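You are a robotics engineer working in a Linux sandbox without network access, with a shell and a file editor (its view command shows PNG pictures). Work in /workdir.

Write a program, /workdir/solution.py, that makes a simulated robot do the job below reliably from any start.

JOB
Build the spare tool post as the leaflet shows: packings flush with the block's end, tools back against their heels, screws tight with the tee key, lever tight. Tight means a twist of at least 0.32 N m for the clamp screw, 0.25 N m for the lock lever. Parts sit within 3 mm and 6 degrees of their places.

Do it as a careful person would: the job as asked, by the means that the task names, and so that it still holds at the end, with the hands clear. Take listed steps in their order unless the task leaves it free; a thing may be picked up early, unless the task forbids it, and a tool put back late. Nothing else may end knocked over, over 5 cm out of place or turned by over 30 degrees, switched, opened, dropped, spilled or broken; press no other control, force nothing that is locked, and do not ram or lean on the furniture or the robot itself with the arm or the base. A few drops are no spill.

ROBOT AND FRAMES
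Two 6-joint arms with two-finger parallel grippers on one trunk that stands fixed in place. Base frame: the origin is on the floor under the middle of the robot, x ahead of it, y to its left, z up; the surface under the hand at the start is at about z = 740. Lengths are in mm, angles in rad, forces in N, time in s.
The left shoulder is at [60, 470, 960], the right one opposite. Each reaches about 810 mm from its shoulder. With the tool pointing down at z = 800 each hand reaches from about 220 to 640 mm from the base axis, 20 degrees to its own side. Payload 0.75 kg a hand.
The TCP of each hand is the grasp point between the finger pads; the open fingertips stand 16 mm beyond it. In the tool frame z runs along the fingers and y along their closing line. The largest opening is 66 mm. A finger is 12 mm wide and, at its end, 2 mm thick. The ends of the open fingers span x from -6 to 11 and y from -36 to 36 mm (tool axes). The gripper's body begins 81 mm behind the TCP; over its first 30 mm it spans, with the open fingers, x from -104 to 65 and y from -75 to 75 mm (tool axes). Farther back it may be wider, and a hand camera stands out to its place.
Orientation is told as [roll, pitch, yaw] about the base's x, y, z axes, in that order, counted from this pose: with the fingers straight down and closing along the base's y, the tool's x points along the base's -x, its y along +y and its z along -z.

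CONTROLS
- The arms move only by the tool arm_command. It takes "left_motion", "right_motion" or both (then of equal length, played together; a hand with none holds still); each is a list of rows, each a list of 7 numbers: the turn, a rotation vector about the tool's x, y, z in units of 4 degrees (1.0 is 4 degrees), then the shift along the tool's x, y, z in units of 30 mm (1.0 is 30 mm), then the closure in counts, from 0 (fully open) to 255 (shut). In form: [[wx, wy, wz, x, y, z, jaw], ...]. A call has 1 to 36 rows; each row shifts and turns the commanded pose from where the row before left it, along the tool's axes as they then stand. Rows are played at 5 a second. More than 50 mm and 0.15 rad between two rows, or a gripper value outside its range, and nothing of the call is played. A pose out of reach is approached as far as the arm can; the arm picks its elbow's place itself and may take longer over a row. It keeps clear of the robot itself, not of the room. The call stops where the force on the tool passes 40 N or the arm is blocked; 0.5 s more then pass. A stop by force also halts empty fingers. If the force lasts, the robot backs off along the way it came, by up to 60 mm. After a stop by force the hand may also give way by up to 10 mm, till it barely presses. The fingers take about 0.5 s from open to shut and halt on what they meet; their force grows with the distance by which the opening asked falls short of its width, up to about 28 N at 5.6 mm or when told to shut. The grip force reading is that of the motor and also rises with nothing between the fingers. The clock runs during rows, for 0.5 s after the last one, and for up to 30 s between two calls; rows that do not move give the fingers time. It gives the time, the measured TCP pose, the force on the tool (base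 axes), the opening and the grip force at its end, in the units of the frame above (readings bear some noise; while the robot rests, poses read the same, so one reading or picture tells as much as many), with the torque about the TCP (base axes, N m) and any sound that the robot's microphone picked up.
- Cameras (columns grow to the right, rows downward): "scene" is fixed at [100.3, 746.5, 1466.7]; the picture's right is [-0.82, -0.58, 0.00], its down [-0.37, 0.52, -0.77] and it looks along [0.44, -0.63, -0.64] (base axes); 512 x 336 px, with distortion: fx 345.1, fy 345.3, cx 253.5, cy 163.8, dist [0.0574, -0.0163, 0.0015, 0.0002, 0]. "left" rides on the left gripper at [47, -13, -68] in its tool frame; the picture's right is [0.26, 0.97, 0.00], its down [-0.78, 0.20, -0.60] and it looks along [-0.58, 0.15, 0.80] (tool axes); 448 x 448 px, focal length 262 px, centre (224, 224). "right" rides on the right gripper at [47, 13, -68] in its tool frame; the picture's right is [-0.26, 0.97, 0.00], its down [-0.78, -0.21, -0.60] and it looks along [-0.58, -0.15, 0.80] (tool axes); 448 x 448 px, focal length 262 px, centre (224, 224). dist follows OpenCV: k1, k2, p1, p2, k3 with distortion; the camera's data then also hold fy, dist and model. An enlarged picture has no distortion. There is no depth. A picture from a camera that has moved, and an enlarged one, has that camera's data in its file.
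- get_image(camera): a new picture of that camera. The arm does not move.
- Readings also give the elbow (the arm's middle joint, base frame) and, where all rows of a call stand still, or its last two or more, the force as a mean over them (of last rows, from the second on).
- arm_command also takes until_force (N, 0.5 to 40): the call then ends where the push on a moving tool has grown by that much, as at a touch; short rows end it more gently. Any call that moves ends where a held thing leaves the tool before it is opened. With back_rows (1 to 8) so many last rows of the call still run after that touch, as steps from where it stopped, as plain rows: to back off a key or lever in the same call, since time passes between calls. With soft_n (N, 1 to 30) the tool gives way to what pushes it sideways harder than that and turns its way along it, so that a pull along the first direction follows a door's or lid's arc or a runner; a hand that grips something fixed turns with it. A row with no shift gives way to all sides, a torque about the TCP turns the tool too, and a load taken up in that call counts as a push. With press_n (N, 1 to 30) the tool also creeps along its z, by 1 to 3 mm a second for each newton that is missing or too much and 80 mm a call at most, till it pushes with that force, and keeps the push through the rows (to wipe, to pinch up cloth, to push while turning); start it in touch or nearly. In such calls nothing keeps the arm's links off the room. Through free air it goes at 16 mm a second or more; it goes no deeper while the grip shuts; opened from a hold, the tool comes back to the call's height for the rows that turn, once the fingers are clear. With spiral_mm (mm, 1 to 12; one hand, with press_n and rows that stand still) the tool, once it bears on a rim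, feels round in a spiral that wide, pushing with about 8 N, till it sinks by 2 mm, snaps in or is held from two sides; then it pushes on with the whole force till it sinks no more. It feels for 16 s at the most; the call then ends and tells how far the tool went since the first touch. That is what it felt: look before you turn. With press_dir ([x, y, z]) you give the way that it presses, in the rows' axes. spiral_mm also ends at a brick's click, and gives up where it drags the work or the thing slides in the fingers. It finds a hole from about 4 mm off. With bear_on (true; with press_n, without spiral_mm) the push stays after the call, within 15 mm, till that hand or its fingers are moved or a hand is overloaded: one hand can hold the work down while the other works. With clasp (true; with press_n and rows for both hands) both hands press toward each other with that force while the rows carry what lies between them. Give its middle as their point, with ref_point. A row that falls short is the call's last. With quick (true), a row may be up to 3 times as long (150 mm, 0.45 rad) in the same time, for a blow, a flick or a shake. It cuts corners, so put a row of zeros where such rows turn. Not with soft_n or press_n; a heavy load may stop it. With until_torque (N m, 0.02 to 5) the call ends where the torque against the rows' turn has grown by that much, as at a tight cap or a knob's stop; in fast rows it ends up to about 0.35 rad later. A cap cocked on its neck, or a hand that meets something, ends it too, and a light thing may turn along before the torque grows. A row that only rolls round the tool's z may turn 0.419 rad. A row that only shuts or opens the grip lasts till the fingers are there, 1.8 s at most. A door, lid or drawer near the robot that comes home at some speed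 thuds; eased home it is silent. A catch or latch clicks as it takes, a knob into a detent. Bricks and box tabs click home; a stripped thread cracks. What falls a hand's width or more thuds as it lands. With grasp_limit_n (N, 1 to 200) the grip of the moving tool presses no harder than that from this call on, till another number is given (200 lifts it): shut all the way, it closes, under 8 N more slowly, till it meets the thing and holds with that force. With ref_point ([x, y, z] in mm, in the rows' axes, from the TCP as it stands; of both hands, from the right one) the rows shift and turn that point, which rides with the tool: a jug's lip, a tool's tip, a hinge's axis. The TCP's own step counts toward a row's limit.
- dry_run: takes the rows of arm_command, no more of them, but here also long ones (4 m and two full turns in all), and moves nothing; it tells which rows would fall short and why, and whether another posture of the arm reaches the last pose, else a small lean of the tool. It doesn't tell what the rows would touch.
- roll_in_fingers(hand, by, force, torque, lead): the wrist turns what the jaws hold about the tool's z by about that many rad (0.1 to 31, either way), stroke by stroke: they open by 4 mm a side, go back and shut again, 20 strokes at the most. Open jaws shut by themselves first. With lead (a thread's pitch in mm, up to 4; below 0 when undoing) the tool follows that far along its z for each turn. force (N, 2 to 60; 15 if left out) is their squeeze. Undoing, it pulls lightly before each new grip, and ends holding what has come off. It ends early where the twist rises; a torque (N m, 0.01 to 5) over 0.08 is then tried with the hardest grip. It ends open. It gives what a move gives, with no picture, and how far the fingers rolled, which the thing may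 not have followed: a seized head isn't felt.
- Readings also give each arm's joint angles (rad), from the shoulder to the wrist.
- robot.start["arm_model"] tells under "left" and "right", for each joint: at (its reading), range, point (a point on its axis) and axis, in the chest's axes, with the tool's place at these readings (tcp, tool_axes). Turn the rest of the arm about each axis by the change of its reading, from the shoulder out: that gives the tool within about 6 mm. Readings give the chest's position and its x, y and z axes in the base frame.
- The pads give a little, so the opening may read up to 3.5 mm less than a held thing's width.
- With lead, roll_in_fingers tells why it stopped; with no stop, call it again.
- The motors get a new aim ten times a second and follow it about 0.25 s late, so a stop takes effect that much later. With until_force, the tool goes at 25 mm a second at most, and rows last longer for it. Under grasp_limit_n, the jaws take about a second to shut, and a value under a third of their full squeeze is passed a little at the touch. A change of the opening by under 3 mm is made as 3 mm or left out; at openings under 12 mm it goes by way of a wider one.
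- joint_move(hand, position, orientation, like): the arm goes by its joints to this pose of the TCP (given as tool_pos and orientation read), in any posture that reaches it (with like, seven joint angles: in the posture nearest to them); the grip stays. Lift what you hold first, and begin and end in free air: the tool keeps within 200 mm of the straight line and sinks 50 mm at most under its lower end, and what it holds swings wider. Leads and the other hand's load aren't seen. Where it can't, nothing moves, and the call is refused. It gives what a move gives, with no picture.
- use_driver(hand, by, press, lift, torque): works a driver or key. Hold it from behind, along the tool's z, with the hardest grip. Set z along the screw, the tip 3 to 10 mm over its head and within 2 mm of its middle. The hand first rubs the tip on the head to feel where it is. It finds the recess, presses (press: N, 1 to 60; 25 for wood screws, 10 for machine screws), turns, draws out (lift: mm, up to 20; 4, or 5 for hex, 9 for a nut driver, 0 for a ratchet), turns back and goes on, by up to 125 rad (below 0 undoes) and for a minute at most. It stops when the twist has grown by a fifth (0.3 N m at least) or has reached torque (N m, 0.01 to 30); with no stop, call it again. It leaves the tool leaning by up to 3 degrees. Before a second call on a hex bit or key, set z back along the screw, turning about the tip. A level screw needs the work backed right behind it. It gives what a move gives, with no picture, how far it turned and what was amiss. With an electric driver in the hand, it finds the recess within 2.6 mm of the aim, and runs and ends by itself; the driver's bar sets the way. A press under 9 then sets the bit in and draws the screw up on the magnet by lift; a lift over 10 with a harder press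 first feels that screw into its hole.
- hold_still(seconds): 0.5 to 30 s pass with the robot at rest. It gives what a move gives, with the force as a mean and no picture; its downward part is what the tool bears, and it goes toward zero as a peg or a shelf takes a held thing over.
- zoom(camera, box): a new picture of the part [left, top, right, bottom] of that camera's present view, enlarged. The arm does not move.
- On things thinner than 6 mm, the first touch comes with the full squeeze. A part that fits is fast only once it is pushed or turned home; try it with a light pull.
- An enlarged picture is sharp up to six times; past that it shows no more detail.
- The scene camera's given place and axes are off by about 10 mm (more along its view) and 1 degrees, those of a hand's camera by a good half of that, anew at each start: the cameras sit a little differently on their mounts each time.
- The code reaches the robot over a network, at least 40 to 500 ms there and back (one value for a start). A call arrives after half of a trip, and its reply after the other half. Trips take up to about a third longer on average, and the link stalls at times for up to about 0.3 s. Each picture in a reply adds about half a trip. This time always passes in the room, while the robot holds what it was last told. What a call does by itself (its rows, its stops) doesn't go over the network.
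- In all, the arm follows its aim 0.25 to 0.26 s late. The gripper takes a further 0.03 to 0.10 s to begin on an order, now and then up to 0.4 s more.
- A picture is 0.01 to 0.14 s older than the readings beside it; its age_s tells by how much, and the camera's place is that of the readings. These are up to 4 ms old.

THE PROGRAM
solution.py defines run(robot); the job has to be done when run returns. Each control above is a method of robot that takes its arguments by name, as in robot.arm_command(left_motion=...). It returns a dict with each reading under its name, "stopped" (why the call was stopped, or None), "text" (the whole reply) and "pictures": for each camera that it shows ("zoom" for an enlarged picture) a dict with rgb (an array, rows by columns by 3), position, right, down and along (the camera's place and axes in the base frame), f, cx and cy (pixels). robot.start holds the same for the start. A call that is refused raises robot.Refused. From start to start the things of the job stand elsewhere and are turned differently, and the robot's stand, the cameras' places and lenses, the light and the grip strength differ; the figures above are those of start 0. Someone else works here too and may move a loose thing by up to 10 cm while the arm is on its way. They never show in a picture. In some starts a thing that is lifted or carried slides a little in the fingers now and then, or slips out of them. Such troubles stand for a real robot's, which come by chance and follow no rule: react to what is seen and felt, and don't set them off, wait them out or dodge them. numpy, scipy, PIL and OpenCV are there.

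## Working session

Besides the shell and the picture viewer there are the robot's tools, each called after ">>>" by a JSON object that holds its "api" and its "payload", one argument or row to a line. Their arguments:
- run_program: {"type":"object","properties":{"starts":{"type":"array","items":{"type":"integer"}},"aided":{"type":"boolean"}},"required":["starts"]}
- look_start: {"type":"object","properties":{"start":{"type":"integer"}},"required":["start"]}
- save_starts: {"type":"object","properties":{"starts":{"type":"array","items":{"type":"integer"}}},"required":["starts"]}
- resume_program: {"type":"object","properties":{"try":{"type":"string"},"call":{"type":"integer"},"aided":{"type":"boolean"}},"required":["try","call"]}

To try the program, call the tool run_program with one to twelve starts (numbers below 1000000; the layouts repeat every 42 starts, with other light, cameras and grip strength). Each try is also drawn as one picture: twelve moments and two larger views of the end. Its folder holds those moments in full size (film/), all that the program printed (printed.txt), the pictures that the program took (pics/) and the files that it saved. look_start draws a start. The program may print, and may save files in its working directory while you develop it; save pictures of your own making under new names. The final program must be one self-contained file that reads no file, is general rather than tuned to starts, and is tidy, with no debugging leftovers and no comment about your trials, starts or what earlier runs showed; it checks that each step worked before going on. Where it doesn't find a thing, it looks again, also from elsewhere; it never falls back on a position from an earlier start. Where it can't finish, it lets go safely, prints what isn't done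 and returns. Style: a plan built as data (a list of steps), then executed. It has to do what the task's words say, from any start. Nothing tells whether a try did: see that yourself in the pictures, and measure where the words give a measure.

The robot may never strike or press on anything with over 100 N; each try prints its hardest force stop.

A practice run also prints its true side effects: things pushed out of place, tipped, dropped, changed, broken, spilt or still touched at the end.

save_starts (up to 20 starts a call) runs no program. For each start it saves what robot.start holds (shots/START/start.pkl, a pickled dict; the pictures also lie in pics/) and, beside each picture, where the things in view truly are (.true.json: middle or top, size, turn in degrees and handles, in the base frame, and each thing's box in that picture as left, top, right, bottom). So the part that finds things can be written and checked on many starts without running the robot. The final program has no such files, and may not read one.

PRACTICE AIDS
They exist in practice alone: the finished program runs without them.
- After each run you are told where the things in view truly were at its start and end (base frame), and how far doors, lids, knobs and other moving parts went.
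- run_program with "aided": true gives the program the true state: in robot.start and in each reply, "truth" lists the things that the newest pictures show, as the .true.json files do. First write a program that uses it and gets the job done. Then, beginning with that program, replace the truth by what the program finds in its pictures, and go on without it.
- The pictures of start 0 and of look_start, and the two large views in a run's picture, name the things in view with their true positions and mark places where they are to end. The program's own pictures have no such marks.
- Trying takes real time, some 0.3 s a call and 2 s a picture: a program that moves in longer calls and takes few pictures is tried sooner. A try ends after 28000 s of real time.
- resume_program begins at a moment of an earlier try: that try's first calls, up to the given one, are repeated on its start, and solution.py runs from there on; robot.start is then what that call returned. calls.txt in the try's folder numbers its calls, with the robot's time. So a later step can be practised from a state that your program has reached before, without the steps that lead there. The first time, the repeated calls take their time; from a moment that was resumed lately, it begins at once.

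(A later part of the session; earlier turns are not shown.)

```bash
cd /workdir && cat src/7_grasp.py src/8_handle.py | cut -c1-140 | head -420
```

```text
# ---------------------------------------------------------------- grasps, and how to get a thing from here to there

def flipped(poses, height):
    return poses + [T @ at(z=height) @ rx(np.pi) for T in poses]


SYMMETRIES = {'sleeve': flipped(turns(24), 48), 'ring': flipped(turns(1), 8), 'collar': flipped(turns(24), 28),
              'washer': flipped(turns(24), 5), 'screw': turns(36), 'key': turns(2), 'block': turns(2)}

# Where a kind of thing may be pinched: the pose of the pinch (closing along its y), its width, and its cost.
PINCHES = {
    'sleeve': [(at(z=34), 18, 0)],
    'ring': [(T @ at(z=z), 54, z - 5) for T in turns(24)[:12] for z in (5, 7)],
    'block': [(at(z=36), 56, 0.3), (rz(QUARTER) @ at(z=32), 52, 0)],
    'packing': [(at(-35, 0, z), 12, 0) for z in (7, 10)] + [(at(x, 0, z), 12, z - 3) for x in (0, 33) for z in (3, 4, 5, 5.5, 6)]
               + [(at(-35.5, 0, 12.5) @ rz(QUARTER), 7, 2)],
    'tool': [(at(x, 0, z), 12, abs(x) / 60) for x, z in ((-40.5, 10.5), (0, 7), (32, 7))]
            + [(at(z=6) @ rx(k * QUARTER) @ at(x, 0, 1.5), 12, 1) for k in (1, 2, 3) for x in (-30, 20)],
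    'screw': [(at(z=26), 13, 0)]
             + [(at(x, 0.8, 15) @ rx(97 * DEG) @ rz(a * DEG), 30, 6) for x in (-2.5, 0, 2.5) for a in (-7, 0, 7)],
    'collar': [(at(z=19), 24, 0)],
    'washer': [(at(z=z), 28, z - 2.5) for z in (2.5, 3.5, 4.5)],
    'lever': [(T @ at(z=z), 30, 0) for T in turns(24)[:12] for z in (8, 19)]
             + [(HANDLE @ at(x) @ rx(a), 8.8, 12 + 8 * np.sin(a)) for x in (20, 40) for a in np.arange(12) * 15 * DEG],
    'key': [(at(z=98), 14, 0)] + [(T @ at(z=z), 6, 0) for T in turns(6)[:3] for z in (20, 50)]
           + [(T @ at(20, y, 97.7) @ rx(QUARTER), 16.5, 2) for T in turns(2) for y in (-3, 3)],
}
DEPTHS = {'key': 7, 'lever': 6}
RESTS = {'lever': (0, 1, 2), 'packing': (0, 1, 2), 'washer': [1]}
STOPOVERS = {'block': (1, 2), 'tool': [1], 'packing': [7]}
SPARE, WIDE, LOOK = 10.0, 42.0, 45.0
LIFT = at(z=22), at(z=45)


@functools.lru_cache(None)
def grasps(kind):
    """Tool poses in the thing's frame, with their widths and costs."""
    skin, found = SHAPES[kind].skin[0], []
    for (pinch, width, cost), flip, k in itertools.product(PINCHES[kind], turns(2), range(48)):
        if k and is_round(kind) and abs(pinch[2, 1]) > 0.9:
            continue
        G = pinch @ flip @ ry(k * np.pi / 24) @ at(z=DEPTHS.get(kind, 2)) @ at(*-TIP)
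        gaps = (gripper_shape(width + 2).distance(apply(inv(G @ at(z=-back)), skin[::2])).min() for back in (0, 20))
        if G[2, 2] < (0.2 if kind in ('sleeve', 'ring', 'collar', 'washer', 'key') else 0.85) and all(gap > 0 for gap in gaps):
            found.append((G, width, cost))
    return [np.array(column) for column in zip(*found)]


def strain(arm, way):
    """How awkward a run of tool poses is for an arm, which is least exact when stretched; infinite if it cannot."""
    way = np.array(way)
    costs, downward = np.full(way.shape[1:-2], np.inf), (way[..., 2, 2] < -0.3).all(0)
    if downward.any():
        T = way[:, downward].reshape(-1, 4, 4)
        leeway, q = arm.leeway(T).reshape(len(way), -1), inverse(arm.side, T).reshape(len(way), -1, 6)
        stretch = (1.3 / q[..., 2]) ** 4 + 30 * np.maximum(q[..., 1] - 1.02, 0)
        cost = np.where(leeway > 0.03, (0.3 / (abs(leeway) + 0.1)) ** 2 + stretch, np.inf)
        costs[downward] = np.where(np.ptp(q, axis=0).max(1) < 2.8, cost.max(0), np.inf)
    return costs


def overreach(arm, kind, tools):
    """How much nearer a thing must come before the shoulder can lift it, for one tool pose or many."""
    hand, load = (length((tools @ at(*point))[..., :2, 3] - shoulder(arm.side)[:2]) for point in (-100 * Z, TIP))
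    moment = ARM_WEIGHT * hand + WEIGHTS.get(kind, 0) * load
    return (moment > 1.05 * LIFTING_MOMENT) * (moment - LIFTING_MOMENT) / (ARM_WEIGHT + WEIGHTS.get(kind, 0))


def skewed(tools, skew):
    """Tool poses turned about the vertical through their tips.  A light thing that is pinched so turns to fit."""
    turned = rz(skew) @ tools @ at(*TIP)
    turned[..., 3] = (tools @ at(*TIP))[..., 3]
    return turned @ at(*-TIP)


def opening_for(width, skew=0.0):
    return np.minimum(OPEN, width / np.cos(skew) + SPARE + 16 * abs(np.tan(skew)))


class Stance:
    """All the ways to hold a thing at one pose and through the motions in way: costs by arm, symmetry and grasp."""

    def __init__(self, cell, thing, T, way=LIFT, symmetries=None, skew=0.0, riders=(), brush=0.0):
        self.cell, self.thing, self.way, self.skew, self.riders, self.brush = cell, thing, way, skew, riders, brush
        G, self.widths, costs = grasps(thing.kind)
        self.places = T @ np.array(symmetries or SYMMETRIES.get(thing.kind, turns(1)))
        self.tools, self.openings = skewed(self.places[:, None] @ G, skew), opening_for(self.widths, skew)
        lowest = (self.tools[..., 2, :3] @ gripper_shape(0).corners.T).min(2) + self.tools[..., 2, 3]
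        lowest -= abs(self.tools[..., 2, 1]) * self.openings / 2
        above = lowest - min(TABLE, apply(T, thing.shape.corners)[:, 2].min()) > 0.7
        self.costs = np.full((2, *above.shape), np.inf)
        for cost, arm in zip(self.costs, cell.arms):
            tools = self.tools[above]
            moved = [tools, tools @ at(z=-LOOK)] + [motion @ tools for motion in way]
            cost[above] = strain(arm, moved) + (costs + 0 * above)[above] / 2
            cost[above] += (way is LIFT) * overreach(arm, thing.kind, tools) / 6
        self.checked = set()

    def check(self, a, g):
        """Charges the best way with this arm and grasp for its closeness to other things, if that is not done yet."""
        s = self.costs[a, :, g].argmin()
        if (a, s, g) in self.checked:
            return True
        self.checked.add((a, s, g))
        T, points = self.tools[s, g], self.cell.obstacles(self.thing, *self.riders)
        loose = self.openings[g]
        poses = [(loose, T @ at(z=-back)) for back in (0, 15, 30)] + [(max(loose, WIDE), T @ at(z=-LOOK))]
        poses += [(self.widths[g], motion @ T) for motion in self.way]
        free = self.brush + min(room(gripper_shape(round(opening)), U, points, floor=False) for opening, U in poses)
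        self.costs[a, s, g] += 6 / (free + 0.5) if free > 0.8 else np.inf
        return False

    def verified(self):
        """The checked cost of each arm and grasp."""
        for a, g in np.argwhere(self.costs.min(1) < np.inf):
            while self.costs[a, :, g].min() < np.inf and not self.check(a, g):
                pass
        return self.costs.min(1)

    def choice(self, a, g):
        return self.places[self.costs[a, :, g].argmin()]

    def is_possible(self, extra=0.0):
        """Checks the cheapest ways, with these extra costs, until one stands."""
        while (total := self.costs.min(1) + extra).min() < np.inf:
            if self.check(*np.unravel_index(total.argmin(), total.shape)):
                return True
        return False

    def best(self, extra=0.0):
        """The cheapest arm and grasp."""
        if not self.is_possible(extra):
            raise Unreachable(f'no hand can get at the {self.thing.kind}')
        return np.unravel_index((self.costs.min(1) + extra).argmin(), self.costs[:, 0].shape)


def free_spots(cell, thing):
    """Places on the table with room for a thing: one that suits each arm, and three that both reach."""
    corners = apply(LIES[thing.kind][0], thing.shape.corners)
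    free = KDTree(cell.obstacles(thing)[:, :2]).query(cell.table[:, :2])[0] - length(corners[:, :2]).max()
    reach, spots = np.array([length(cell.table - shoulder(side)) for side in SIDES]), []
    cramped = 5 * np.maximum(60 - free, 0) + 5 * np.maximum(84 - cell.margin(cell.table), 0) + 2000 * (free < 12)
    for cost in (*abs(reach - 420), *[reach.max(0)] * 3):
        taken = np.any([length(cell.table - spot) < 100 for spot in spots], 0)
        spots.append(cell.table[(cost + cramped + 500 * taken).argmin()])
    return spots


def resting_poses(cell, thing, lies=None):
    """Poses at which a thing may be set down."""
    lies = lies or [LIES[thing.kind][k] for k in RESTS.get(thing.kind, [0])]
    return [at(*spot) @ T @ lie for spot in free_spots(cell, thing) for lie in lies
            for T in turns(1 if is_round(thing.kind) and lean(lie) < 0.1 else 12)]


def cheapest_chain(start, goals, stops, limit):
    """The first leg of the cheapest way to a goal, by up to three stops: arm, grasp and the stance to reach."""
    stances = goals + stops
    best = np.array([stance.costs.min(1) for stance in stances])
    while True:
        to_go = [np.where(np.arange(len(stances)) < len(goals), 0, np.inf)]
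        for _ in range(3):
            holding = (best + to_go[-1][:, None, None]).min(0)
            to_go.append(np.where(to_go[0] == 0, 0, (best + holding).min((1, 2)) + 8))
        here, chain = start, []
        for remaining in to_go[::-1]:
            sums = here.costs.min(1) + best + remaining[:, None, None]
            if sums.min() > limit:
                return None
            k, a, g = np.unravel_index(sums.argmin(), sums.shape)
            chain.append((here, stances[k], a, g))
            here = stances[k]
            if k < len(goals):
                break
        if all([stance.check(a, g) for *ends, a, g in chain for stance in ends]):
            _, end, a, g = chain[0]
            return a, g, end
        for _, stance, *_ in chain:
            best[stances.index(stance)] = stance.costs.min(1)


def plan_transfer(cell, thing, goals):
    """How to begin taking a thing to one of the goals: its stance, the arm, the grasp and the stance to reach.

    A thing that has to be pinched far askew is first set down somewhere else.  As a last resort, the fingers
    may brush what lies beside it.
    """
    start = Stance(cell, thing, thing.pose)
    if leg := cheapest_chain(start, goals, [], 12):
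        return start, *leg
    stops = [Stance(cell, thing, T) for T in resting_poses(cell, thing)]
    if thing.kind in cell.fallen and thing.kind in STOPOVERS:
        lies = [resting(thing.kind, pose(thing.pose)), *[LIES[thing.kind][k] for k in STOPOVERS[thing.kind]]]
        for T in resting_poses(cell, thing, lies):
            stops.append(Stance(cell, thing, T))
            stops[-1].costs += 6
    for brush, skew in itertools.product((0, 2.5), (0, 14, -14, 28, -28, 42, -42, 56, -56, 70, -70)):
        start = Stance(cell, thing, thing.pose, skew=skew * DEG, brush=brush) if skew or brush else start
        ends = (goals, stops) if abs(skew) < 30 else (stops, [])
        if leg := cheapest_chain(start, *ends, 45 + 30 * (thing.kind in cell.fallen)):
            return start, *leg
    raise Trouble(f'there is no way to take the {thing.kind} to its place')


# ---------------------------------------------------------------- taking, gauging and putting

def close_on(cell, arm, thing, T, g, skew=0.0):
    """Shuts the fingers on a thing that is at T, with its grasp g."""
    G, width = (column[g] for column in grasps(thing.kind)[:2])
    opening = opening_for(width, skew)
    cell.travel(arm, skewed(T @ G, skew) @ at(z=-LOOK), max(WIDE, opening), thing is not arm.twin.held)
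    view = cell.aimed(cell.view(arm, apply(T, thing.shape.corners), 1.4), thing)
    fits = [refine(thing.shape, start, belief((0.7, 0.7, 3), (2, 2, 1)), [view], pivot=apply(start, thing.shape.middle))
            for start in (T, view.slid(thing.shape, T, 4 * view.scale(T[:3, 3]), level=True))]
    fit = max(fits, key=lambda f: f.score + view.overlap(thing.shape, f.pose))
    if fit.score < 0.3:
        raise Trouble(f'the {thing.kind} is not where it was')
    thing.pose, tool = fit.pose, skewed(fit.pose @ G, skew)
    arm.grip(opening)
    for back in (7, 0):
        arm.glide(tool @ at(z=-back), step=8)
        arm.settle(tool @ at(z=-back), sideways=1.2, height=1.0)
    arm.grip(0, grasp_limit_n=200)
    if skew:
        arm.grip(0)
    arm.held, arm.grasp, arm.width, thing.in_hand = thing, g, width, inv(G)
    arm.check_hold()


def draw_near(cell, arm, distance):
    """Drags the held thing over the table, so much nearer to the shoulder."""
    points, toward = cell.obstacles(), arm.azimuth(arm.pose[:3, 3]) + np.pi
    ends = [at(*apply(rz(toward + aside), distance / np.cos(aside) * X)) @ arm.pose
            for aside in np.array([0, 25, -25, 50, -50]) * DEG]
    end = max(ends, key=lambda end: min(2, *[arm.clearance(at(z=4) @ T, arm.opening, points) for T in between(arm.pose, end)]))
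    arm.glide(end, step=6, free=False)


def take(cell, stance, a, g):
    """Lifts a thing out of its stance, and off the stud if it is on it."""
    arm, thing = cell.arms[a], stance.thing
    close_on(cell, arm, thing, stance.choice(a, g), g, stance.skew)
    if cell.on_stud(thing):
        arm.glide(levelled(thing.pose) @ inv(thing.in_hand), free=False)
    elif distance := overreach(arm, thing.kind, arm.pose):
        draw_near(cell, arm, distance)
    threaded = cell.slide.pose[2, 3] + STUD_TOP - apply(thing.pose, thing.shape.corners)[:, 2].min()
    arm.way_out = at(z=max(45, cell.on_stud(thing) * (threaded + 10))) @ arm.pose
    arm.glide(arm.way_out, step=8, free=False)
    arm.check_hold()
    return arm


def let_go(arm, back=LOOK):
    if arm.held is not arm.twin.held:
        arm.held.pose = arm.pose @ arm.held.in_hand
    arm.held = None
    T = arm.pose
    arm.queue(arm.aim(arm.q, 0))
    arm.grip(opening_for(arm.width))
    arm.glide(T @ at(z=-back), step=8, free=False)


def find_in_hand(arm, views):
    """Measures how the held thing sits between the fingers, where it may have turned or slid."""
    thing, best = arm.held, None
    arm.check_hold()
    for turn, slide in ((at(), 0), (at(), 5), (ry(0.2), 0), (ry(-0.2), 0), (at(), 10), (ry(0.4), 0), (ry(-0.4), 0),
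                        (rz(0.2), 0), (rz(-0.2), 0)):
        start = at(z=-slide) @ arm.pose @ about(TIP, turn) @ thing.in_hand
        prior = belief((2, 6, 2), (3, 1.5, 3), arm.pose)
        fit = refine(thing.shape, start, prior, views, (10, 7, 5, 3, 2, 1.3, 1), apply(arm.pose, TIP))
        best = fit if best is None or fit.score > best.score + 0.08 else best
        if best.score > 0.6:
            break
    if best.score < 0.34:
        raise Trouble(f'the {thing.kind} is not seen in the fingers')
    thing.pose, thing.in_hand = best.pose, inv(arm.pose) @ best.pose


def set_down(cell, arm, T):
    thing = arm.held
    cell.travel(arm, at(z=30) @ T @ inv(thing.in_hand))
    find_in_hand(arm, [cell.aimed(cell.view(arm, apply(arm.pose @ thing.in_hand, thing.shape.corners), 1.5), thing)])
    for height in (6, -1):
        arm.glide(at(z=height) @ T @ inv(thing.in_hand), step=6, free=height > 0)
    let_go(arm)
    thing.pose = T


def move_aside(cell, thing):
    """Sets a loose thing down on a free part of the table."""
    start, a, g, end = plan_transfer(cell, thing, [Stance(cell, thing, T) for T in resting_poses(cell, thing)])
    set_down(cell, take(cell, start, a, g), end.choice(a, g))


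def covering(cell, thing):
    """A loose part that lies on this thing, or None."""
    for other in cell.standing(thing):
        if other.kind in PINCHES and not other.mounted and other.middle[2] > thing.middle[2] + 2:
            if room(thing.shape, thing.pose, apply(other.pose, other.shape.skin[0]), floor=False) < 2.5:
                return other


def perches(cell, kind, axes):
    """Poses at which a part that was let go over the post, turned about so, may have come to rest on it."""
    if kind == 'screw':
        holes = [hole for number, hole in enumerate(SCREW_HOLES) if (kind, number) not in cell.fitted]
        return [cell.block.pose @ at(*hole - LEAD_IN * Z) for hole in holes]
    leans = [at()] + [turn @ rx(15 * DEG) @ inv(turn) for turn in turns(6)]
    return [pose(T @ levelled(axes), apply(cell.slide.pose, z * Z)) for z in range(0, 97, 6) for T in leans if kind in BORED]


def is_there(cell, thing):
    """Looks closely at a loose thing, on the table or on the post, and corrects its pose."""
    if thing.middle[2] < cell.slide.pose[2, 3] or length((thing.middle - cell.slide.pose[:3, 3])[:2]) > 80:
        return cell.inspect(thing)
    with contextlib.suppress(Missing):
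        examine(cell, thing, cell.slide, perches(cell, thing.kind, thing.pose))
        return True
    return False


def locate(cell, kind):
    """A loose thing of this kind, freshly looked at.  It is sought all over the table, and then on the post."""
    for shift, swing in (((0, 0), 0.0), ((40, -50), 0.5), ((-20, 50), -0.5), (None, None)):
        loose = [t for t in cell.all(kind) if not t.mounted]
        thing = min(loose, key=lambda t: length(t.middle - cell.slide.middle) / 100 - t.middle[2], default=None)
        if thing and is_there(cell, thing):
            return thing
        if shift:
            cell.survey(shift, swing)
            cell.fallen.add(kind)
    if (poses := perches(cell, kind, at())) and is_there(cell, thing := Thing(kind, poses[len(poses) // 2])):
        cell.things = [t for t in cell.things if t not in loose] + [thing]
        return thing
    raise Trouble(f'no {kind} is found')


def fetch(cell, thing, goals):
    """Gets a thing into a hand so that it can go to one of its goals; returns the arm and the pose to go to."""
    if (other := covering(cell, thing)) and cell.inspect(other):
        move_aside(cell, other)
        thing = locate(cell, thing.kind)
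    for _ in range(5):
        start, a, g, end = plan_transfer(cell, thing, stances := goals(thing))
        arm = take(cell, start, a, g)
        if end in stances:
            return arm, end.choice(a, g)
        set_down(cell, arm, end.choice(a, g))
        if not cell.inspect(thing):
            break
    raise Trouble(f'the {thing.kind} could not be taken the right way round')


def meeting_places(cell, thing):
    """Poses in free air at which the hands may pass a thing, with their costs."""
    tilts, points = (0, 45, -45, 90, -90) if thing.kind in cell.fallen else [0], cell.obstacles(thing)
    places = [at(x, y, z) @ turn @ rx(tilt * DEG) for x in (410, 480) for y in range(-210, 211, 70) for z in (840, 920)
              for turn in turns(24) for tilt in tilts]
    places = np.array([T for T in places if room(thing.shape, T, points) > 20])
    return places, 2 * (length(places[:, :2, 3] - cell.slide.middle[:2]) < 130) + (places[:, 2, 3] - TABLE) / 200


def hands_fit(kind, *pair):
    """Tells whether, with these two grasps, each hand can come and go while the other one holds the thing."""
    G, widths, _ = grasps(kind)
    skins = [apply(G[g], gripper_shape(round(widths[g] + SPARE)).skin[0]) for g in pair]
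    return all(room(gripper_shape(WIDE if back == LOOK else round(widths[g] + 2 * SPARE)), G[g] @ at(z=-back), skin, False) > 7
               for back in (0, 20, LOOK) for g, skin in zip(pair, skins[::-1]))


class Relay:
    """The ways to pass a thing from hand to hand: costs by the grasps of the left and of the right hand."""

    def __init__(self, cell, thing):
        self.kind, self.points, G = thing.kind, cell.obstacles(thing), grasps(thing.kind)[0]
        self.places, costs = meeting_places(cell, thing)
        self.ease = np.float32([[strain(arm, [self.places @ H, self.places @ H @ at(z=-70)]) + costs / 2 for H in G]
                                for arm in cell.arms])
        self.costs = np.array([(row[fine] + self.ease[1][:, fine]).min(1, initial=np.inf) + 4
                               for row, fine in zip(self.ease[0], self.ease[0] < np.inf)])
        for point, least in ((TIP, 25), (-100 * Z, 125)):
            spots = (G @ at(*point))[:, :3, 3]
            self.costs[length(spots[:, None] - spots) < least] = np.inf

    def place(self, left, right):
        """The best free place to meet with these grasps.  If there is none, they are ruled out."""
        totals, holds = self.ease[0, left] + self.ease[1, right], grasps(self.kind)[0][[left, right]]
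        for T in self.places[totals.argsort()[:hands_fit(self.kind, left, right) * min(12, (totals < np.inf).sum())]]:
            if all(room(gripper_shape(WIDE), T @ H, self.points) > 20 for H in holds):
                return T
        self.costs[left, right] = np.inf

    def chain(self, firsts, lasts):
        """The cheapest first arm and grasp; then, for each hand-over, its place and the taker's grasp."""
        while True:
            links, to_go = np.array([self.costs, self.costs.T]), [lasts]
            for _ in range(3):
                to_go.append(np.minimum(lasts, (links + to_go[-1][::-1, None]).min(2)))
            if (totals := firsts + to_go.pop()).min() == np.inf:
                raise Unreachable(f'the hands cannot pass the {self.kind}')
            (a, g), passes = (first := np.unravel_index(totals.argmin(), totals.shape)), []
            while to_go and (sums := links[a, g] + to_go.pop()[1 - a]).min() < lasts[a, g]:
                taken = sums.argmin()
                passes.append((self.place(*(g, taken)[::1 - 2 * a]), taken))
                a, g = 1 - a, taken
            if all(T is not None for T, _ in passes):
                return first, passes


def plan_relay(cell, thing, firsts, lasts):
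    """How to get from a first to a last hold on a thing, by costs for each arm and grasp; as in Relay.chain."""
    if (totals := firsts + lasts).min() < firsts.min() + lasts.min() + 9:
        return np.unravel_index(totals.argmin(), totals.shape), []
    return Relay(cell, thing).chain(firsts, lasts)
```

```bash
cd /workdir && sed -n 217,491p src/8_handle.py
```

```text
def hand_over(cell, giver, T, g):
    """Passes the held thing, at the pose T, to the other hand."""
    taker, thing = giver.twin, giver.held
    cell.travel(giver, T @ inv(thing.in_hand))
    close_on(cell, taker, thing, giver.pose @ thing.in_hand, g)
    let_go(giver, 70)
    taker.check_hold()
    return taker


def watch(cell, arm, points):
    """Brings the other hand's camera to where it sees these points, across this hand's line of sight."""
    other, centre, options = arm.twin, points.mean(0), []
    sight = unit((centre - (arm.pose @ arm.lens)[:3, 3])[:2])
    blockers = [(gripper_shape(round(arm.opening)), arm.pose)] + [(t.shape, t.pose) for t in cell.things if t.mounted]
    near = max(230, length(centre - shoulder(other.side)) - 540)
    poses = [other.looking(centre, distance, other.azimuth(centre) + swing * DEG, tilt * DEG, pixel=(0, -0.36))
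             for distance, swing, tilt in itertools.product((near, near + 60), range(-75, 76, 15), (25, 40, 55))]
    for k, T in enumerate([other.pose] + poses):
        camera = T @ other.lens
        eye, (x, y, z) = camera[:3, 3], apply(inv(camera), centre)
        if other.leeway(T) > 0.03 and abs(x) < 0.3 * z and -0.55 * z < y < -0.2 * z and z < near + 70:
            hidden = np.any([shape.hides(apply(inv(U), eye), apply(inv(U), points)) for shape, U in blockers], 0).mean()
            ray = unit(centre - eye)
            cost = 3 * hidden + 1.5 * (unit(ray[:2]) @ sight) ** 2 + 2 * (ray[2] + 0.5) ** 2 + z / 500 - 0.3 * (k == 0)
            options.append((cost, k, T))
    for _, k, T in sorted(options):
        if k == 0 and other.jaw == 0:
            return
        if cell.apart(other, other.joints(T)) > 35 and room(gripper_shape(66), T, cell.obstacles()) > 20:
            cell.open_jaw(other, OPEN)
            way = cell.free_way(other, other.joints(T))
            if way and min(cell.apart(other, q) for q in way) > 15:
                return other.arrive(way)
    raise Unreachable('the other hand finds no place to watch from')


def anchor(cell, views, base):
    """Corrects each view's camera so that the base is seen where it is known to be."""
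    for view in views:
        cell.aimed(view, base)
        start = base.pose if base.mounted else view.slid(base.shape, base.pose, 14 * view.scale(view.target))
        fit = refine(base.shape, start, belief(0.3, 1.5), [view], (8, 5, 3, 2, 1.3, 1), view.target)
        if fit.score > 0.3 and fit.points > 15:
            view.camera = base.pose @ inv(fit.pose) @ view.camera


def remeasure(cell, views, thing, guesses=()):
    """Fits a thing anew, from its last pose and from the guesses; tells whether it was seen clearly."""
    views, tilt = [cell.aimed(view, thing) for view in views], 3 if cell.on_stud(thing) and not thing.mounted else 0.7
    fits = [refine(thing.shape, T, belief((tilt, tilt, 3), (2, 2, 1.5)), views, (10, 7, 5, 3, 2, 1.3, 1),
                   apply(T, thing.shape.middle)) for T in (thing.pose, *guesses)]
    fits = [fit for fit in fits if fit.score > 0.4 and shows_colours(views, thing.shape, fit.pose)]
    if fits:
        cell.move(thing, max(fits, key=lambda f: f.score).pose)
    return bool(fits)


def gauge(cell, arm, thing, base, guesses=()):
    """Measures a thing against its base with both cameras, and returns their views."""
    held = thing is arm.held
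    skin = thing.shape.skin[0]
    points = apply(arm.pose @ thing.in_hand if held else thing.pose, skin[length(skin) < 70])
    watch(cell, arm, points[::len(points) // 24])
    ground = cell.slide if base.mounted else base
    around = apply(ground.pose, 36 * circle(8) if base.mounted else base.shape.corners)
    points = np.concatenate([points, around, *[apply(T, thing.shape.corners) for T in guesses]])
    views = [cell.view(a, points, 1.1) for a in cell.arms]
    for view in views:
        view.target = points.mean(0)
    anchor(cell, views, ground)
    if base is not ground and remeasure(cell, views, base):
        anchor(cell, views, base)
    if held:
        find_in_hand(arm, [cell.aimed(view, thing) for view in views])
    elif not remeasure(cell, views, thing, guesses):
        raise Missing(f'the {thing.kind} is not seen in its place')
    return views


def examine(cell, thing, base, guesses=()):
    """Brings both cameras to a thing on the post and measures it.  If it is gone, it no longer counts as fitted."""
    arm = cell.nearest_arm(thing.middle + 5 * (thing.middle - cell.slide.pose[:3, 3]) * Y)
    for swing in (0, 0.5, -0.5):
        if cell.look_from_above(arm, thing.middle, 200, swing, 30):
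            with contextlib.suppress(Missing):
                return gauge(cell, arm, thing, base, guesses)
    cell.unfit(thing)
    raise Missing(f'the {thing.kind} is not on the post')


def can_bring(cell, arm, T):
    """Tells whether the hand still has reach and room, with the thing at T as it now sits in the fingers."""
    goal = T @ inv(arm.held.in_hand)
    return arm.leeway(goal) > -0.08 and room(gripper_shape(round(arm.width)), goal, cell.obstacles()) > -4


def bring(cell, arm, T, **tolerances):
    """Moves the held thing to a pose through free air, taking most care of its origin."""
    goal = T @ inv(arm.held.in_hand)
    if not can_bring(cell, arm, T):
        raise Trouble(f'the {arm.held.kind} sits too askew in the fingers')
    if length(gap(goal, arm.pose) * [50, 50, 50, 1, 1, 1]) > 5:
        arm.glide(goal, step=8)
    arm.settle(goal, arm.held.in_hand[:3, 3], **tolerances)


def shift(cell, thing, motion, riders=()):
    """Takes hold of a thing on the post and moves it a little, with whatever rides on it."""
    stance = Stance(cell, thing, thing.pose, [motion], turns(1), riders=riders)
    a, g = stance.best(np.where(stance.widths < 10 * len(riders), np.inf, 0))
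    arm = cell.arms[a]
    close_on(cell, arm, thing, thing.pose, g)
    arm.glide(motion @ arm.pose, step=2, free=False)
    let_go(arm)
    return arm


def feel_in(arm, T):
    """Presses the held thing down from a pose, and rubs it round; tells whether it has sunk there and slides on."""
    def sinks(way):
        arm.glide(*[U @ inv(arm.held.in_hand) for U in way], step=3, free=False)
        say('   entry', gap(way[-1], arm.pose @ arm.held.in_hand)[3:], FT(arm)[0])
        return (arm.pose @ arm.held.in_hand)[2, 3] < way[-1][2, 3] + 6

    pressed = nudge(T, 12 * arm.yielding(arm.held.in_hand[:3, 3]))
    return (sinks([T, pressed]) or sinks([at(*aside) @ pressed for aside in 1.6 * circle(12)])) and sinks([at(z=-18) @ T])


def line_up(cell, arm, base, aim, slack):
    """Brings the held thing to the pose aim(), by what the cameras show."""
    for _ in range(4):
        gauge(cell, arm, arm.held, base)
        off = gap(aim(), arm.held.pose)
        bring(cell, arm, aim(), height=0.8)
        say('   lined', arm.held.kind, off[:3] / DEG, off[3:], 'left', gap(aim(), arm.pose @ arm.held.in_hand)[3:])
        if (abs(off) < np.multiply(slack, [DEG] * 3 + [1] * 3)).all():
            return


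def thread_on(cell, thing, seat, hovers):
    """Lowers a part over the stud onto its seat, lining it up at each of the hovering heights."""
    arm, seat = fetch(cell, thing, lambda t: [Stance(cell, t, seat, [at(z=h) for h in (hovers[-1] / 2, *hovers)])])
    thing, above = arm.held, at(z=hovers[0] + 6) @ seat
    cell.travel(arm, above @ inv(thing.in_hand))
    for hover, below in zip(hovers, [*hovers[1:], 0]):
        for x, y, _ in apply(rz(arm.azimuth(seat[:3, 3])), [0 * X, *-1.2 * circle(4), 0 * X]):
            line_up(cell, arm, cell.slide, lambda: at(x, y, hover) @ seat, (3, 3, 3, 3, 3, 20))
            arm.way_out = above @ inv(thing.in_hand)
            if feel_in(arm, at(x, y, hover - 3) @ seat):
                break
        else:
            raise Trouble(f'the {thing.kind} does not go on')
        arm.glide(at(z=below + 2 * (below > 0)) @ seat @ inv(thing.in_hand), step=6, free=False)
    gauge(cell, arm, thing, cell.slide)
    say('   seated', G(thing.pose, seat), FT(arm)[0])
    if thing.pose[2, 3] > seat[2, 3] + 4:
        wiggle = [at(z=-4) @ seat @ rz(turn * DEG) @ inv(thing.in_hand) for turn in (0, 5, -5, 10, -10, 0)]
        arm.glide(*wiggle, step=3, turn=0.04, free=False)
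    let_go(arm)
    gauge(cell, arm, thing, cell.slide, [seat])
    say('   released', G(thing.pose, seat), tr(thing.kind, thing.middle))
    return thing


def easiest(cell, thing, ways, opening, margin=2.0):
    """Of several ways, each a list of tool poses, the one that an arm takes most easily; and that arm."""
    points = cell.obstacles(thing)
    costs = [(float(strain(arm, way)), a, k) for a, arm in enumerate(cell.arms) for k, way in enumerate(ways)]
    for cost, a, k in sorted(costs):
        if cost < np.inf and all(room(gripper_shape(opening), T, points) > margin for T in ways[k]):
            return cell.arms[a], k
    raise Unreachable(f'no hand can get at the {thing.kind}')


def place_in_slot(cell, kind, slot):
    """Where a packing belongs, or a tool against the heel of its packing: x is toward the tool's tip, y outward."""
    place = cell.block.pose @ PACKING_PLACES[slot]
    if kind == 'packing':
        return place
    return place @ at(apply(inv(place), cell.fitted['packing', slot].pose[:3, 3])[0]) @ ON_PACKING


def swung_out(cell, kind, slot):
    """The poses of a part that has swung out of its slot, about either corner of the block's web."""
    web = cell.block.pose @ turns(2)[slot]
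    return [about(apply(web, (-26 * way, 14.5, 0)), rz(way * angle * DEG)) @ cell.fitted[kind, slot].pose
            for way in (1, -1) for angle in (6, 12, 19)]


def slide_in(cell, kind, slot, entry, end, lift):
    """Brings a packing or a tool into its slot from the side.  It enters, and ends, so far ahead of its place."""
    def seat(x, y, z):
        return place_in_slot(cell, kind, slot) @ at(x, y, z)

    def mouth():
        """Where a tool enters with the most room for itself and the fingers, between the heel and the block."""
        points, hand = cell.obstacles(), gripper_shape(round(arm.width))
        return entry if kind == 'packing' else max(np.arange(2, 7, 0.5), key=lambda x: min(
            x, *[room(hand, seat(x, y, lift) @ inv(thing.in_hand), points) for y in (1, 5, 9, 13)]))

    outward = [at(y=y * (1, -1)[slot]) for y in (13, 26)]
    arm, _ = fetch(cell, locate(cell, kind), lambda t: [Stance(cell, t, seat(entry, 0, lift), outward)])
    thing = arm.held
    cell.travel(arm, seat(entry, 28, lift + 3) @ inv(thing.in_hand))
    for _ in range(3):
        line_up(cell, arm, cell.block, lambda: seat(mouth(), 17, lift), (3, 1.2, 2, 3, 20, 2))
        ahead = mouth()
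        for y in (14.5, 11, 7.5, 4, 1):
            bring(cell, arm, seat(ahead, y, lift), height=0.6, tries=3, free=False)
            say('      step', ahead, y, G(arm.pose @ thing.in_hand, seat(ahead, y, lift)))
            if length(gap(arm.pose @ thing.in_hand, seat(ahead, y, lift))[3:]) > 2.5:
                break
        views = gauge(cell, arm, thing, cell.block)
        if kind == 'tool' and not (remeasure(cell, views, cell.fitted['packing', slot], swung_out(cell, 'packing', slot))
                                   and abs(misplacement(cell, 'packing', slot)[2]) < 5 * DEG):
            break
        say('   inside', G(thing.pose, seat(ahead, 1, lift)))
        if length(gap(seat(ahead, 1, lift), thing.pose)[3:]) < 4:
            bring(cell, arm, seat(end, 0.2, lift / 2), tries=3, free=False)
            arm.glide(seat(end, 0.2, -0.7) @ inv(thing.in_hand), step=2, free=False)
            thing.mounted, cell.fitted[kind, slot] = True, thing
            return let_go(arm)
        arm.glide(at(y=(1, -1)[slot] * 12) @ arm.pose, step=3, free=False)
    raise Trouble(f'the {kind} does not go into its slot')


def push_flush(cell, packing, short):
    """Pushes a packing on with one fingertip until the other one meets the block's end."""
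    ways = [[cell.block.pose @ at(-26 - back, -15, 12.4) @ tool_axes(0, tilt * DEG) @ at(2.1, 0, -16)
             for back in (short + 12, short + 4, 3)] for tilt in range(35, 70, 5)]
    arm, k = easiest(cell, packing, ways, 14)
    cell.travel(arm, ways[k][0], 14)
    before = cell.block.pose
    gauge(cell, arm, packing, cell.block)
    _, near, end = cell.block.pose @ inv(before) @ ways[k]
    arm.glide(near, step=5)
    arm.settle(near, height=0.6)
    arm.glide(at(4) @ end, step=2.5, free=False)
    arm.glide(at(-20, 0, 15) @ end, free=False)
    return arm


def misplacement(cell, kind, slot):
    """How far a part lies ahead of its place in a slot, how far outward and how it is turned; and the worst of these."""
    turn, ahead, outward = gap(inv(place_in_slot(cell, kind, slot)) @ cell.fitted[kind, slot].pose, np.eye(4))[2:5]
    ahead = max(ahead, 0) if kind == 'tool' else ahead
    say('   off', kind, slot, np.array([ahead, outward, turn / DEG]), parts())
    return ahead, outward, turn, max(abs(ahead), 0.75 * abs(outward), abs(turn) / (2.3 * DEG))


def set_right(cell, slot, slack):
    """Measures the packing and the tool in a slot, and moves them until they are in their places."""
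    things = [cell.fitted[kind, slot] for kind in ('tool', 'packing') if (kind, slot) in cell.fitted]
    views = examine(cell, things[0], cell.block, swung_out(cell, things[0].kind, slot))
    for _ in range(5):
        if len(things) > 1 and not remeasure(cell, views, things[1]):
            examine(cell, things[1], cell.block, swung_out(cell, 'packing', slot))
        thing = next((t for t in things if misplacement(cell, t.kind, slot)[3] > slack), None)
        if thing is None:
            return
        (ahead, outward, turn, worst), place = misplacement(cell, thing.kind, slot), place_in_slot(cell, thing.kind, slot)
        try:
            if slot == 1 and ahead > slack and len(things) == 1:
                arm = push_flush(cell, thing, ahead)
            else:
                arm = shift(cell, thing, place @ inv(place @ at(ahead, outward) @ rz(turn)), things[:things.index(thing)])
        except Unreachable:
            if worst < 2.9:
                return
            raise
        place = place_in_slot(cell, things[0].kind, slot)
        views = gauge(cell, arm, things[0], cell.block, [place @ at(x * np.sign(ahead)) for x in np.arange(0, abs(ahead), 3)])
        slack += 0.3
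    raise Trouble('the parts in the slot do not come to their places')
```

```bash
cd /workdir && cat src/9_zplan.py src/4_find.py; cat exp/full.py; cat L R; ls runs/071_start33
```

```text
# ---------------------------------------------------------------- the steps of the job

def calibrate(cell):
    cell.sightings.clear()
    for arm in cell.arms:
        cell.find_fingers(arm)
        cell.travel(arm, cell.home(arm))
    for arm in cell.arms:
        cell.calibrate(arm)


def bring_within_reach(cell):
    """Moves the parts that the finished post would shield from both hands."""
    block = cell.slide.pose @ at(z=8)
    post = [Thing('block', block), Thing('collar', block @ at(z=42))]
    post += [Thing(kind, block @ place @ on) for place in PACKING_PLACES
             for kind, on in (('packing', at()), ('tool', ON_PACKING))]
    for thing in cell.standing():
        if thing.kind in PINCHES and thing.kind != 'key' and length(thing.middle - cell.slide.middle) < 260:
            everything, cell.things = cell.things, [t for t in cell.things if t.kind not in PINCHES] + post
            stances = (Stance(cell, thing, thing.pose, skew=skew * DEG) for skew in (0, 28, -28, 56, -56))
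            shielded = not any(stance.is_possible() for stance in stances)
            cell.things = everything
            if shielded and cell.inspect(thing):
                move_aside(cell, thing)


def put_on_stud(cell, kind, height, hovers):
    seat, thing = cell.slide.pose @ at(z=height), locate(cell, kind)
    for _ in range(3):
        thing.pose = thing.pose @ max(SYMMETRIES[kind], key=lambda turn: np.trace((thing.pose @ turn)[:3, :3]))
        if length(gap(thing.pose, seat) * [0, 0, 25, 1, 1, 1]) < 4:
            thing.mounted = True
            return
        thing = thread_on(cell, thing, seat, hovers)
    raise Trouble(f'the {kind} is not on its seat')


def put_in_slot(cell, kind, slot):
    if kind == 'tool' and ('tool', slot) not in cell.fitted:
        put_in_slot(cell, 'packing', slot)
    if (kind, slot) not in cell.fitted:
        slide_in(cell, kind, slot, *ENTRIES[kind, slot])
    set_right(cell, slot, 1.1)


def put_in_screw(cell, number):
    hole = SCREW_HOLES[number]
    if ('screw', number) in cell.fitted:
        depths = np.linspace(LEAD_IN, SCREW_TRAVEL, 5)
        examine(cell, cell.fitted['screw', number], cell.block, [cell.block.pose @ at(*hole - d * Z) for d in depths])
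    else:
        start_thread(cell, 'screw', number, cell.block, hole, LEAD_IN)
    run_down(cell, cell.fitted['screw', number], hole)


def put_on_lever(cell):
    if ('lever', 0) in cell.fitted:
        heights = np.linspace(STUD_TOP - LEVER_LEAD_IN, LEVER_SEAT, 3)
        guesses = [cell.slide.pose @ at(z=height) @ turn for height in heights for turn in turns(18)]
        examine(cell, cell.fitted['lever', 0], cell.slide, guesses)
    else:
        start_thread(cell, 'lever', 0, cell.slide, STUD_TOP * Z, LEVER_LEAD_IN, rub=1.3)
    run_lever_down(cell, cell.fitted['lever', 0])


def tighten_lever(cell):
    put_on_lever(cell)
    if not any(pull_lever(cell, cell.fitted['lever', 0]) for _ in range(12)):
        raise Trouble('the lever does not get tight')


def clear_hands(cell):
    for arm in cell.arms:
        cell.travel(arm, cell.home(arm))


ENTRIES = {('packing', 0): (0, 0, 4), ('packing', 1): (17, 17, 3), ('tool', 0): (2.8, -0.4, 2.3), ('tool', 1): (2.8, 0.3, 2.3)}
PLAN = [
    ('calibrate the arms on the slide', calibrate),
    ('find the parts', Cell.survey),
    ('bring the parts within reach', bring_within_reach),
    ('put the sleeve on', put_on_stud, 'sleeve', 0, [STUD_TOP + 3]),
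    ('put the ring on', put_on_stud, 'ring', 0, [STUD_TOP + 4, 51]),
    ('put the block on', put_on_stud, 'block', 8, [96, 44]),
    *[(f'put {kind} {slot + 1} in', put_in_slot, kind, slot) for kind, slot in ENTRIES],
    *[(f'run screw {number + 1} down', put_in_screw, number) for number in range(4)],
    *[(f'check slot {slot + 1}', set_right, slot, 1.6) for slot in (0, 1)],
    *[(f'look at the socket of screw {number + 1}', find_socket, number) for number in range(4)],
    *[(f'tighten screw {number + 1}', tighten, number) for number in range(4)],
    ('put the key back', stow_key),
    ('square the block', square_block),
    ('put the collar on', put_on_stud, 'collar', 50.3, [STUD_TOP - 47]),
    ('put the washer on', put_on_stud, 'washer', 78.6, [STUD_TOP - 75]),
    ('run the lever down', put_on_lever),
    ('tighten the lever', tighten_lever),
    ('take the hands away', clear_hands),
]
ATTEMPTS = 6


def back_out(cell, arm):
    """Frees a hand, and what it holds, from whatever they are close to."""
    arm.rows = []
    if not arm.held:
        arm.grip(arm.opening + 6 * (arm.jaw > 250 and arm.opening > 2))
    if arm.clearance(arm.pose, arm.opening, cell.obstacles()) < 8:
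        way_out = at(z=LOOK) @ arm.pose if arm.way_out is None else arm.way_out
        arm.glide(way_out if arm.held else arm.pose @ at(z=-LOOK), step=6, free=False)


def lay_down(cell, arm):
    """Lays the held thing on the table: as it is meant to rest if the grasp allows that, else as it is held."""
    thing, points = arm.held, cell.obstacles()
    as_held = resting(thing.kind, pose(arm.pose @ thing.in_hand))
    for places in ([T @ turn for T in resting_poses(cell, thing) for turn in SYMMETRIES.get(thing.kind, turns(1))],
                   [at(*spot) @ turn @ as_held for spot in free_spots(cell, thing) for turn in turns(12)]):
        tools = np.array(places) @ inv(thing.in_hand)
        costs = strain(arm, [tools, at(z=30) @ tools])
        for T in tools[costs.argsort()[:min(100, (costs < np.inf).sum())]]:
            if room(gripper_shape(round(arm.width + SPARE)), T, points) > 0.5:
                cell.travel(arm, at(z=30) @ T)
                arm.glide(T, step=6, free=False)
                return let_go(arm)
    raise Trouble(f'there is no place to lay the {thing.kind} down')


def recover(cell, keep_key):
    """Brings both arms back to where any step can begin."""
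    for arm in cell.arms:
        if arm.held and arm.held.mounted or arm.held and arm.held is arm.twin.held:
            let_go(arm)
        back_out(cell, arm)
    for arm in cell.arms:
        if arm.held and arm.held.kind != 'key':
            lay_down(cell, arm)
        elif arm.held and not keep_key:
            stow_key(cell)
    for arm in cell.arms:
        if not arm.held:
            cell.travel(arm, cell.home(arm))


def attempt(action, *arguments):
    """Tells whether an action went through; prints the reason if not."""
    try:
        action(*arguments)
        return True
    except Exception as trouble:
        print(f'    {trouble}')
        say('   TROUBLE', traceback.format_exc())
        return False


def release(cell):
    for arm in cell.arms:
        if arm.held:
            arm.rows = []
            let_go(arm)


def execute(cell, plan):
    for number, (name, action, *arguments) in enumerate(plan):
        say('#####', name)
        print(f"{cell.arms[0].reply['clock']:.0f} s: {name}")
        for tries_left in reversed(range(ATTEMPTS)):
            if attempt(action, cell, *arguments):
                break
            if not any(attempt(recover, cell, tries_left > 0) for _ in range(3)):
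                attempt(release, cell)
                attempt(recover, cell, False)
        else:
            print('Not done:', '; '.join(step[0] for step in plan[number:]))
            return
        keep(cell, PLAN.index(plan[number]))
    print('The tool post is built.')


def run(robot):
    execute(Cell(robot), PLAN)


# ---------------------------------------------------------------- finding loose things

LAYERS = np.array([3, 9, 15, 22, 30, 42, 100])
CELL = 2.0


class Chart:
    """The paints that some views show on level grids over a part of the table.  Things are sought in the region."""

    def __init__(self, views, low, high, fallen, region=None):
        self.views, self.low, self.fallen, self.struck = views, np.asarray(low, float), fallen, []
        axes = [np.arange(a, b, CELL) for a, b in zip(low, high)]
        self.places = np.stack(np.meshgrid(*axes, [TABLE], indexing='ij'), -1)[:, :, 0]
        self.paints, self.looks = np.zeros((2, len(LAYERS), *self.places.shape[:2], len(PAINTS)), np.float16)
        for k, height in enumerate(LAYERS):
            grid = np.array([[0, CELL, low[0]], [CELL, 0, low[1]], [0, 0, TABLE + height], [0, 0, 1]])
            sums = sum(view.paints_on(grid, self.places.shape[1::-1]) for view in views)
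            self.paints[k] = paints = sums / (sums[..., :len(TINTS)].sum(2, keepdims=True) + 1e-6)
            self.looks[k] = paints @ LIKENESS
        self.region = np.uint8(region(self.places)) if region else self.table_top()
        self.open = {kind: self.region.copy() for kind in LIES}

    def table_top(self):
        """The cells that lie well inside the table's edge."""
        bare = cv2.erode(np.uint8(self.paints[0, ..., 0] > 0.8), np.ones((7, 7)))
        patches = [c for c in cv2.findContours(bare, cv2.RETR_EXTERNAL, cv2.CHAIN_APPROX_SIMPLE)[0] if cv2.contourArea(c) > 150]
        return cv2.erode(cv2.fillConvexPoly(bare * 0, cv2.convexHull(np.concatenate(patches)), 1), np.ones((7, 7)))

    def strike(self, kind, T, real=True):
        """Takes a thing that is accounted for out of the search.  What is not real is struck for its kind alone."""
        if real:
            self.struck.append((kind, T))
        for hull, paint in SHAPES[kind].solids:
            outline = cv2.convexHull(np.int32((apply(T, hull.points)[:, 1::-1] - self.low[::-1]) / CELL + 0.5))
            for other in LIES:
                if other == kind or real and main_paint(other) in ({paint} if paint == 'wood' else {paint, 'steel', 'dark'}):
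                    cv2.polylines(cv2.fillConvexPoly(self.open[other], outline, 0), [outline], True, 0, 4)

    def is_taken(self, kind, T):
        """Tells whether a thing at T would be much in the place of parts that are accounted for."""
        skin = apply(T, SHAPES[kind].skin[0][::3])
        inside = [SHAPES[other].distance(apply(inv(U), skin)) < 2.5 + 3 * (other == kind)
                  for other, U in self.struck if other == kind or other in PINCHES]
        return np.any(inside, 0).mean() > 0.35

    def cells(self, points):
        index = np.round((points[..., :2] - self.low) / CELL).astype(int)
        return tuple(np.clip(index[..., k], 0, self.places.shape[k] - 1) for k in (0, 1))

    def guesses(self, kind, lie, count):
        """The poses at which a kind of thing, lying so, matches the paints best; each with its score."""
        points, layers, paints, weights = stencil(kind, lie)
        size, paint = int(SHAPES[kind].radius / CELL) | 1, np.bincount(paints).argmax()
        likely = cv2.blur(np.float32(self.paints[np.bincount(layers).argmax(), ..., paint]), (size, size)) > 0.12
        stride = 1 + size // 12
        seeds = self.places[::stride, ::stride][(likely & (self.open[kind] > 0))[::stride, ::stride]]
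        turns = 1 if is_round(kind) and lean(LIES[kind][lie]) < 0.1 else max(30, size // 4 * 2)
        yaws = np.arange(turns) * 2 * np.pi / turns
        scores = np.zeros((turns, len(seeds)))
        for k, first in itertools.product(range(turns), range(0, len(seeds), 1000)):
            cells = self.cells(seeds[first:first + 1000, None] + apply(rz(yaws[k]), points))
            scores[k, first:first + 1000] = self.looks[(layers, *cells, paints)] @ weights
        found = []
        while len(found) < count and scores.max(initial=0) > 0.15:
            turn, seed = np.unravel_index(scores.argmax(), scores.shape)
            found.append((scores[turn, seed] - 0.06 * (lie > 0), at(*seeds[seed]) @ rz(yaws[turn]) @ LIES[kind][lie]))
            scores[np.ix_(abs(wrap(yaws - yaws[turn])) < 20 * DEG, length(seeds - seeds[seed]) < 0.7 * size * CELL)] = 0
        return found

    def candidates(self, kind, hints=()):
        """Poses of a kind of thing, each with its scores for the paint and for the edges and outline."""
        shape, found = SHAPES[kind], []
        lies = [k for k in range(len(LIES[kind])) if kind in self.fallen or k not in ONLY_AFTER_A_FALL.get(kind, ())]
        guesses = [guess for lie in lies for guess in self.guesses(kind, lie, 12 if kind == 'ring' else 5)]
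        for score, T in sorted(guesses, key=lambda g: -g[0])[:12 + 2 * len(lies)] + [(0.5, T) for T in hints]:
            middle = apply(T, shape.middle)
            views = sorted(self.views, key=lambda v: -v.sees(apply(T, shape.corners)).mean() * v.scale(middle))[:2]
            T, looks = fit_lying(kind, T, views)
            if self.region[self.cells(apply(T, shape.middle))] and not self.is_taken(kind, T):
                found.append((score, looks, T))
        return found

    def pick_out(self, kind):
        """The clearest thing of a kind that is not yet accounted for: how clear it is, and its pose."""
        return max([(score + looks, T) for score, looks, T in self.candidates(kind)], key=lambda c: c[0], default=(0, None))

    def confirm(self, kind, last):
        """How well the close views show a thing that was last seen at a pose, and its exact pose."""
        middle, hints = SHAPES[kind].middle, [last]
        for _ in range(1 + 2 * (kind == 'packing')):
            _, looks, T = max(self.candidates(kind, hints), key=lambda c: c[1], default=(0, 0, last))
            hints = [T @ about(middle * X, turn @ rx(roll)) for turn in turns(2) for roll in (0, 0.4, -0.4)]
        return looks, {'ring': turned_to_hole, 'tool': rolled_to_nose}.get(kind, lambda T, _: T)(T, self.views)


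def rolled_to_nose(T, views):
    """A tool's pose, with its square shank rolled to where the views show its nose."""
    poses = [T @ about(6 * Z, rx(k * QUARTER)) for k in range(4)]
    return max(poses, key=lambda U: sum(refine(NOSE, U, belief(0.1, 0.5), [v], (3, 2, 1.3)).score for v in views))


def turned_to_hole(T, views):
    """A ring's pose, turned to where the views show its pin hole."""
    fits = [refine(PIN_HOLE, T @ turn, belief(0.1, 1.0), views, (3, 2, 1.3)) for turn in turns(36)]
    hole = apply(inv(T) @ max(fits, key=lambda f: f.score).pose, PIN)
    return T @ rz(heading(-hole))


def is_round(kind):
    return kind in ('sleeve', 'collar', 'washer', 'screw')


@functools.lru_cache(None)
def main_paint(kind):
    return PAINTS[np.bincount(stencil(kind, 0)[2]).argmax()]


@functools.lru_cache(None)
def stencil(kind, lie):
    """Points on top of a lying thing, which count for it, and points just round it, which count against it."""
    points, paints = SHAPES[kind].skin
    points = apply(LIES[kind][lie], points)
    layers = abs(points[:, 2:] - LAYERS).argmin(1)
    order = [k for k in np.argsort(-points[:, 2]) if abs(points[k, 2] - LAYERS[layers[k]]) < 7]
    top = np.array(order)[np.unique(np.round(points[order, :2] / 4), axis=0, return_index=True)[1]]
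    tree, rng = KDTree(points[top, :2]), np.random.default_rng(0)
    around = points[rng.choice(top, 4000), :2] + rng.uniform(-1, 1, (4000, 2)) * max(8, SHAPES[kind].radius / 8)
    distance, nearest = tree.query(around)
    inside, outside = rng.permutation(top)[:60], np.flatnonzero(distance > 4)[:60]
    like = np.concatenate([inside, top[nearest[outside]]])
    return (np.c_[np.concatenate([points[inside, :2], around[outside]]), 0 * like], layers[like],
            np.array([PAINTS.index(p) for p in paints[like]]),
            np.concatenate([np.full(len(inside), 1 / len(inside)), np.full(len(outside), -1 / len(outside))]))


def fit_lying(kind, T, views):
    """Fits a thing that lies about at T, and scores the fit.  Only a packing may lean on something."""
    shape = SHAPES[kind]
    scale = views[0].scale(apply(T, shape.middle))
    slid = views[0].slid(shape, T, max(4, max(5, shape.radius / 10) * scale), level=True)
    T = max(slid, T, key=lambda U: views[0].overlap(shape, U))
    prior = belief((8, 8, 8), (4, 4, 5)) if kind == 'packing' else belief((1, 1, 8), (4, 4, 1.5))
    T = refine(shape, T, prior, views, (6, 5, 4, 3, 2), apply(T, shape.middle)).pose
    fits = [(refine(shape, T, belief(0.7, 1.2), [view], (3, 2, 1.3), apply(T, shape.middle)), view) for view in views]
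    scores = [fit.score + view.overlap(shape, fit.pose) for fit, view in fits if fit.points]
    sunk = max(0, TABLE - 2.5 - apply(T, shape.corners)[:, 2].min())
    return T, np.mean(scores or [0]) - 0.06 * sunk
def experiment(robot):
    D.cap=5200
    execute(Cell(robot), PLAN)
#!/bin/bash
# L runprefix [from_call [to_call]]
d=$(ls -d /workdir/runs/* | tail -1); [ -n "$1" ] && d=$(ls -d /workdir/runs/$1 /workdir/runs/$1_* 2>/dev/null | tail -1); echo $d
python - "$d/log.txt" "${2:-0}" "${3:-999999}" <<'PY'
import sys,re,os
a,b=int(sys.argv[2]),int(sys.argv[3]);n=0;tb=[]
for l in open(sys.argv[1]):
    l=re.sub(r'np.float64\(([-0-9.e]*)\)',r'\1',l.rstrip());m=re.match(r'\s*(\d+)\s+\d+s',l)
    if m: n=int(m[1])
    if not a<=n<=b: continue
    if not m:
        f=re.search(r'line \d+, in (\S+)',l)
        if f and f[1] not in('g','_f','attempt'): tb.append(f[1])
        if re.match(r'\S*(Trouble|Stop|Slip|Error|Refused)\S*:',l): print('   TB',','.join(tb),l.replace('<run_path>.','')[:110]);tb=[]
        continue
    if ' gauge [[' in l and not os.environ.get('A') or '== kept' in l or 'TROUBLE Traceback' in l: continue
    l=re.sub(r'\s+',' ',l).replace('[ ','[').replace(' ]',']').replace('; the commanded pose is now the measured one','').replace(' (the readings are from after the stop)','')
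    print(l[:int(os.environ.get('W',170))])
PY
#!/bin/bash
# R run state 'first step'
cd /workdir; echo "RUN,STATE,FROM='$1','$2','$3'" > exp/cfg.py; ./build.sh exp/cfg.py exp/r.py; python tmp/undef.py solution.py; python -c "
import pickle;print('call',pickle.load(open('/workdir/runs/$1/state_$2.pkl','rb'))['call'])"
calls.txt
film
film.png
pics
printed.txt
solution.py
```

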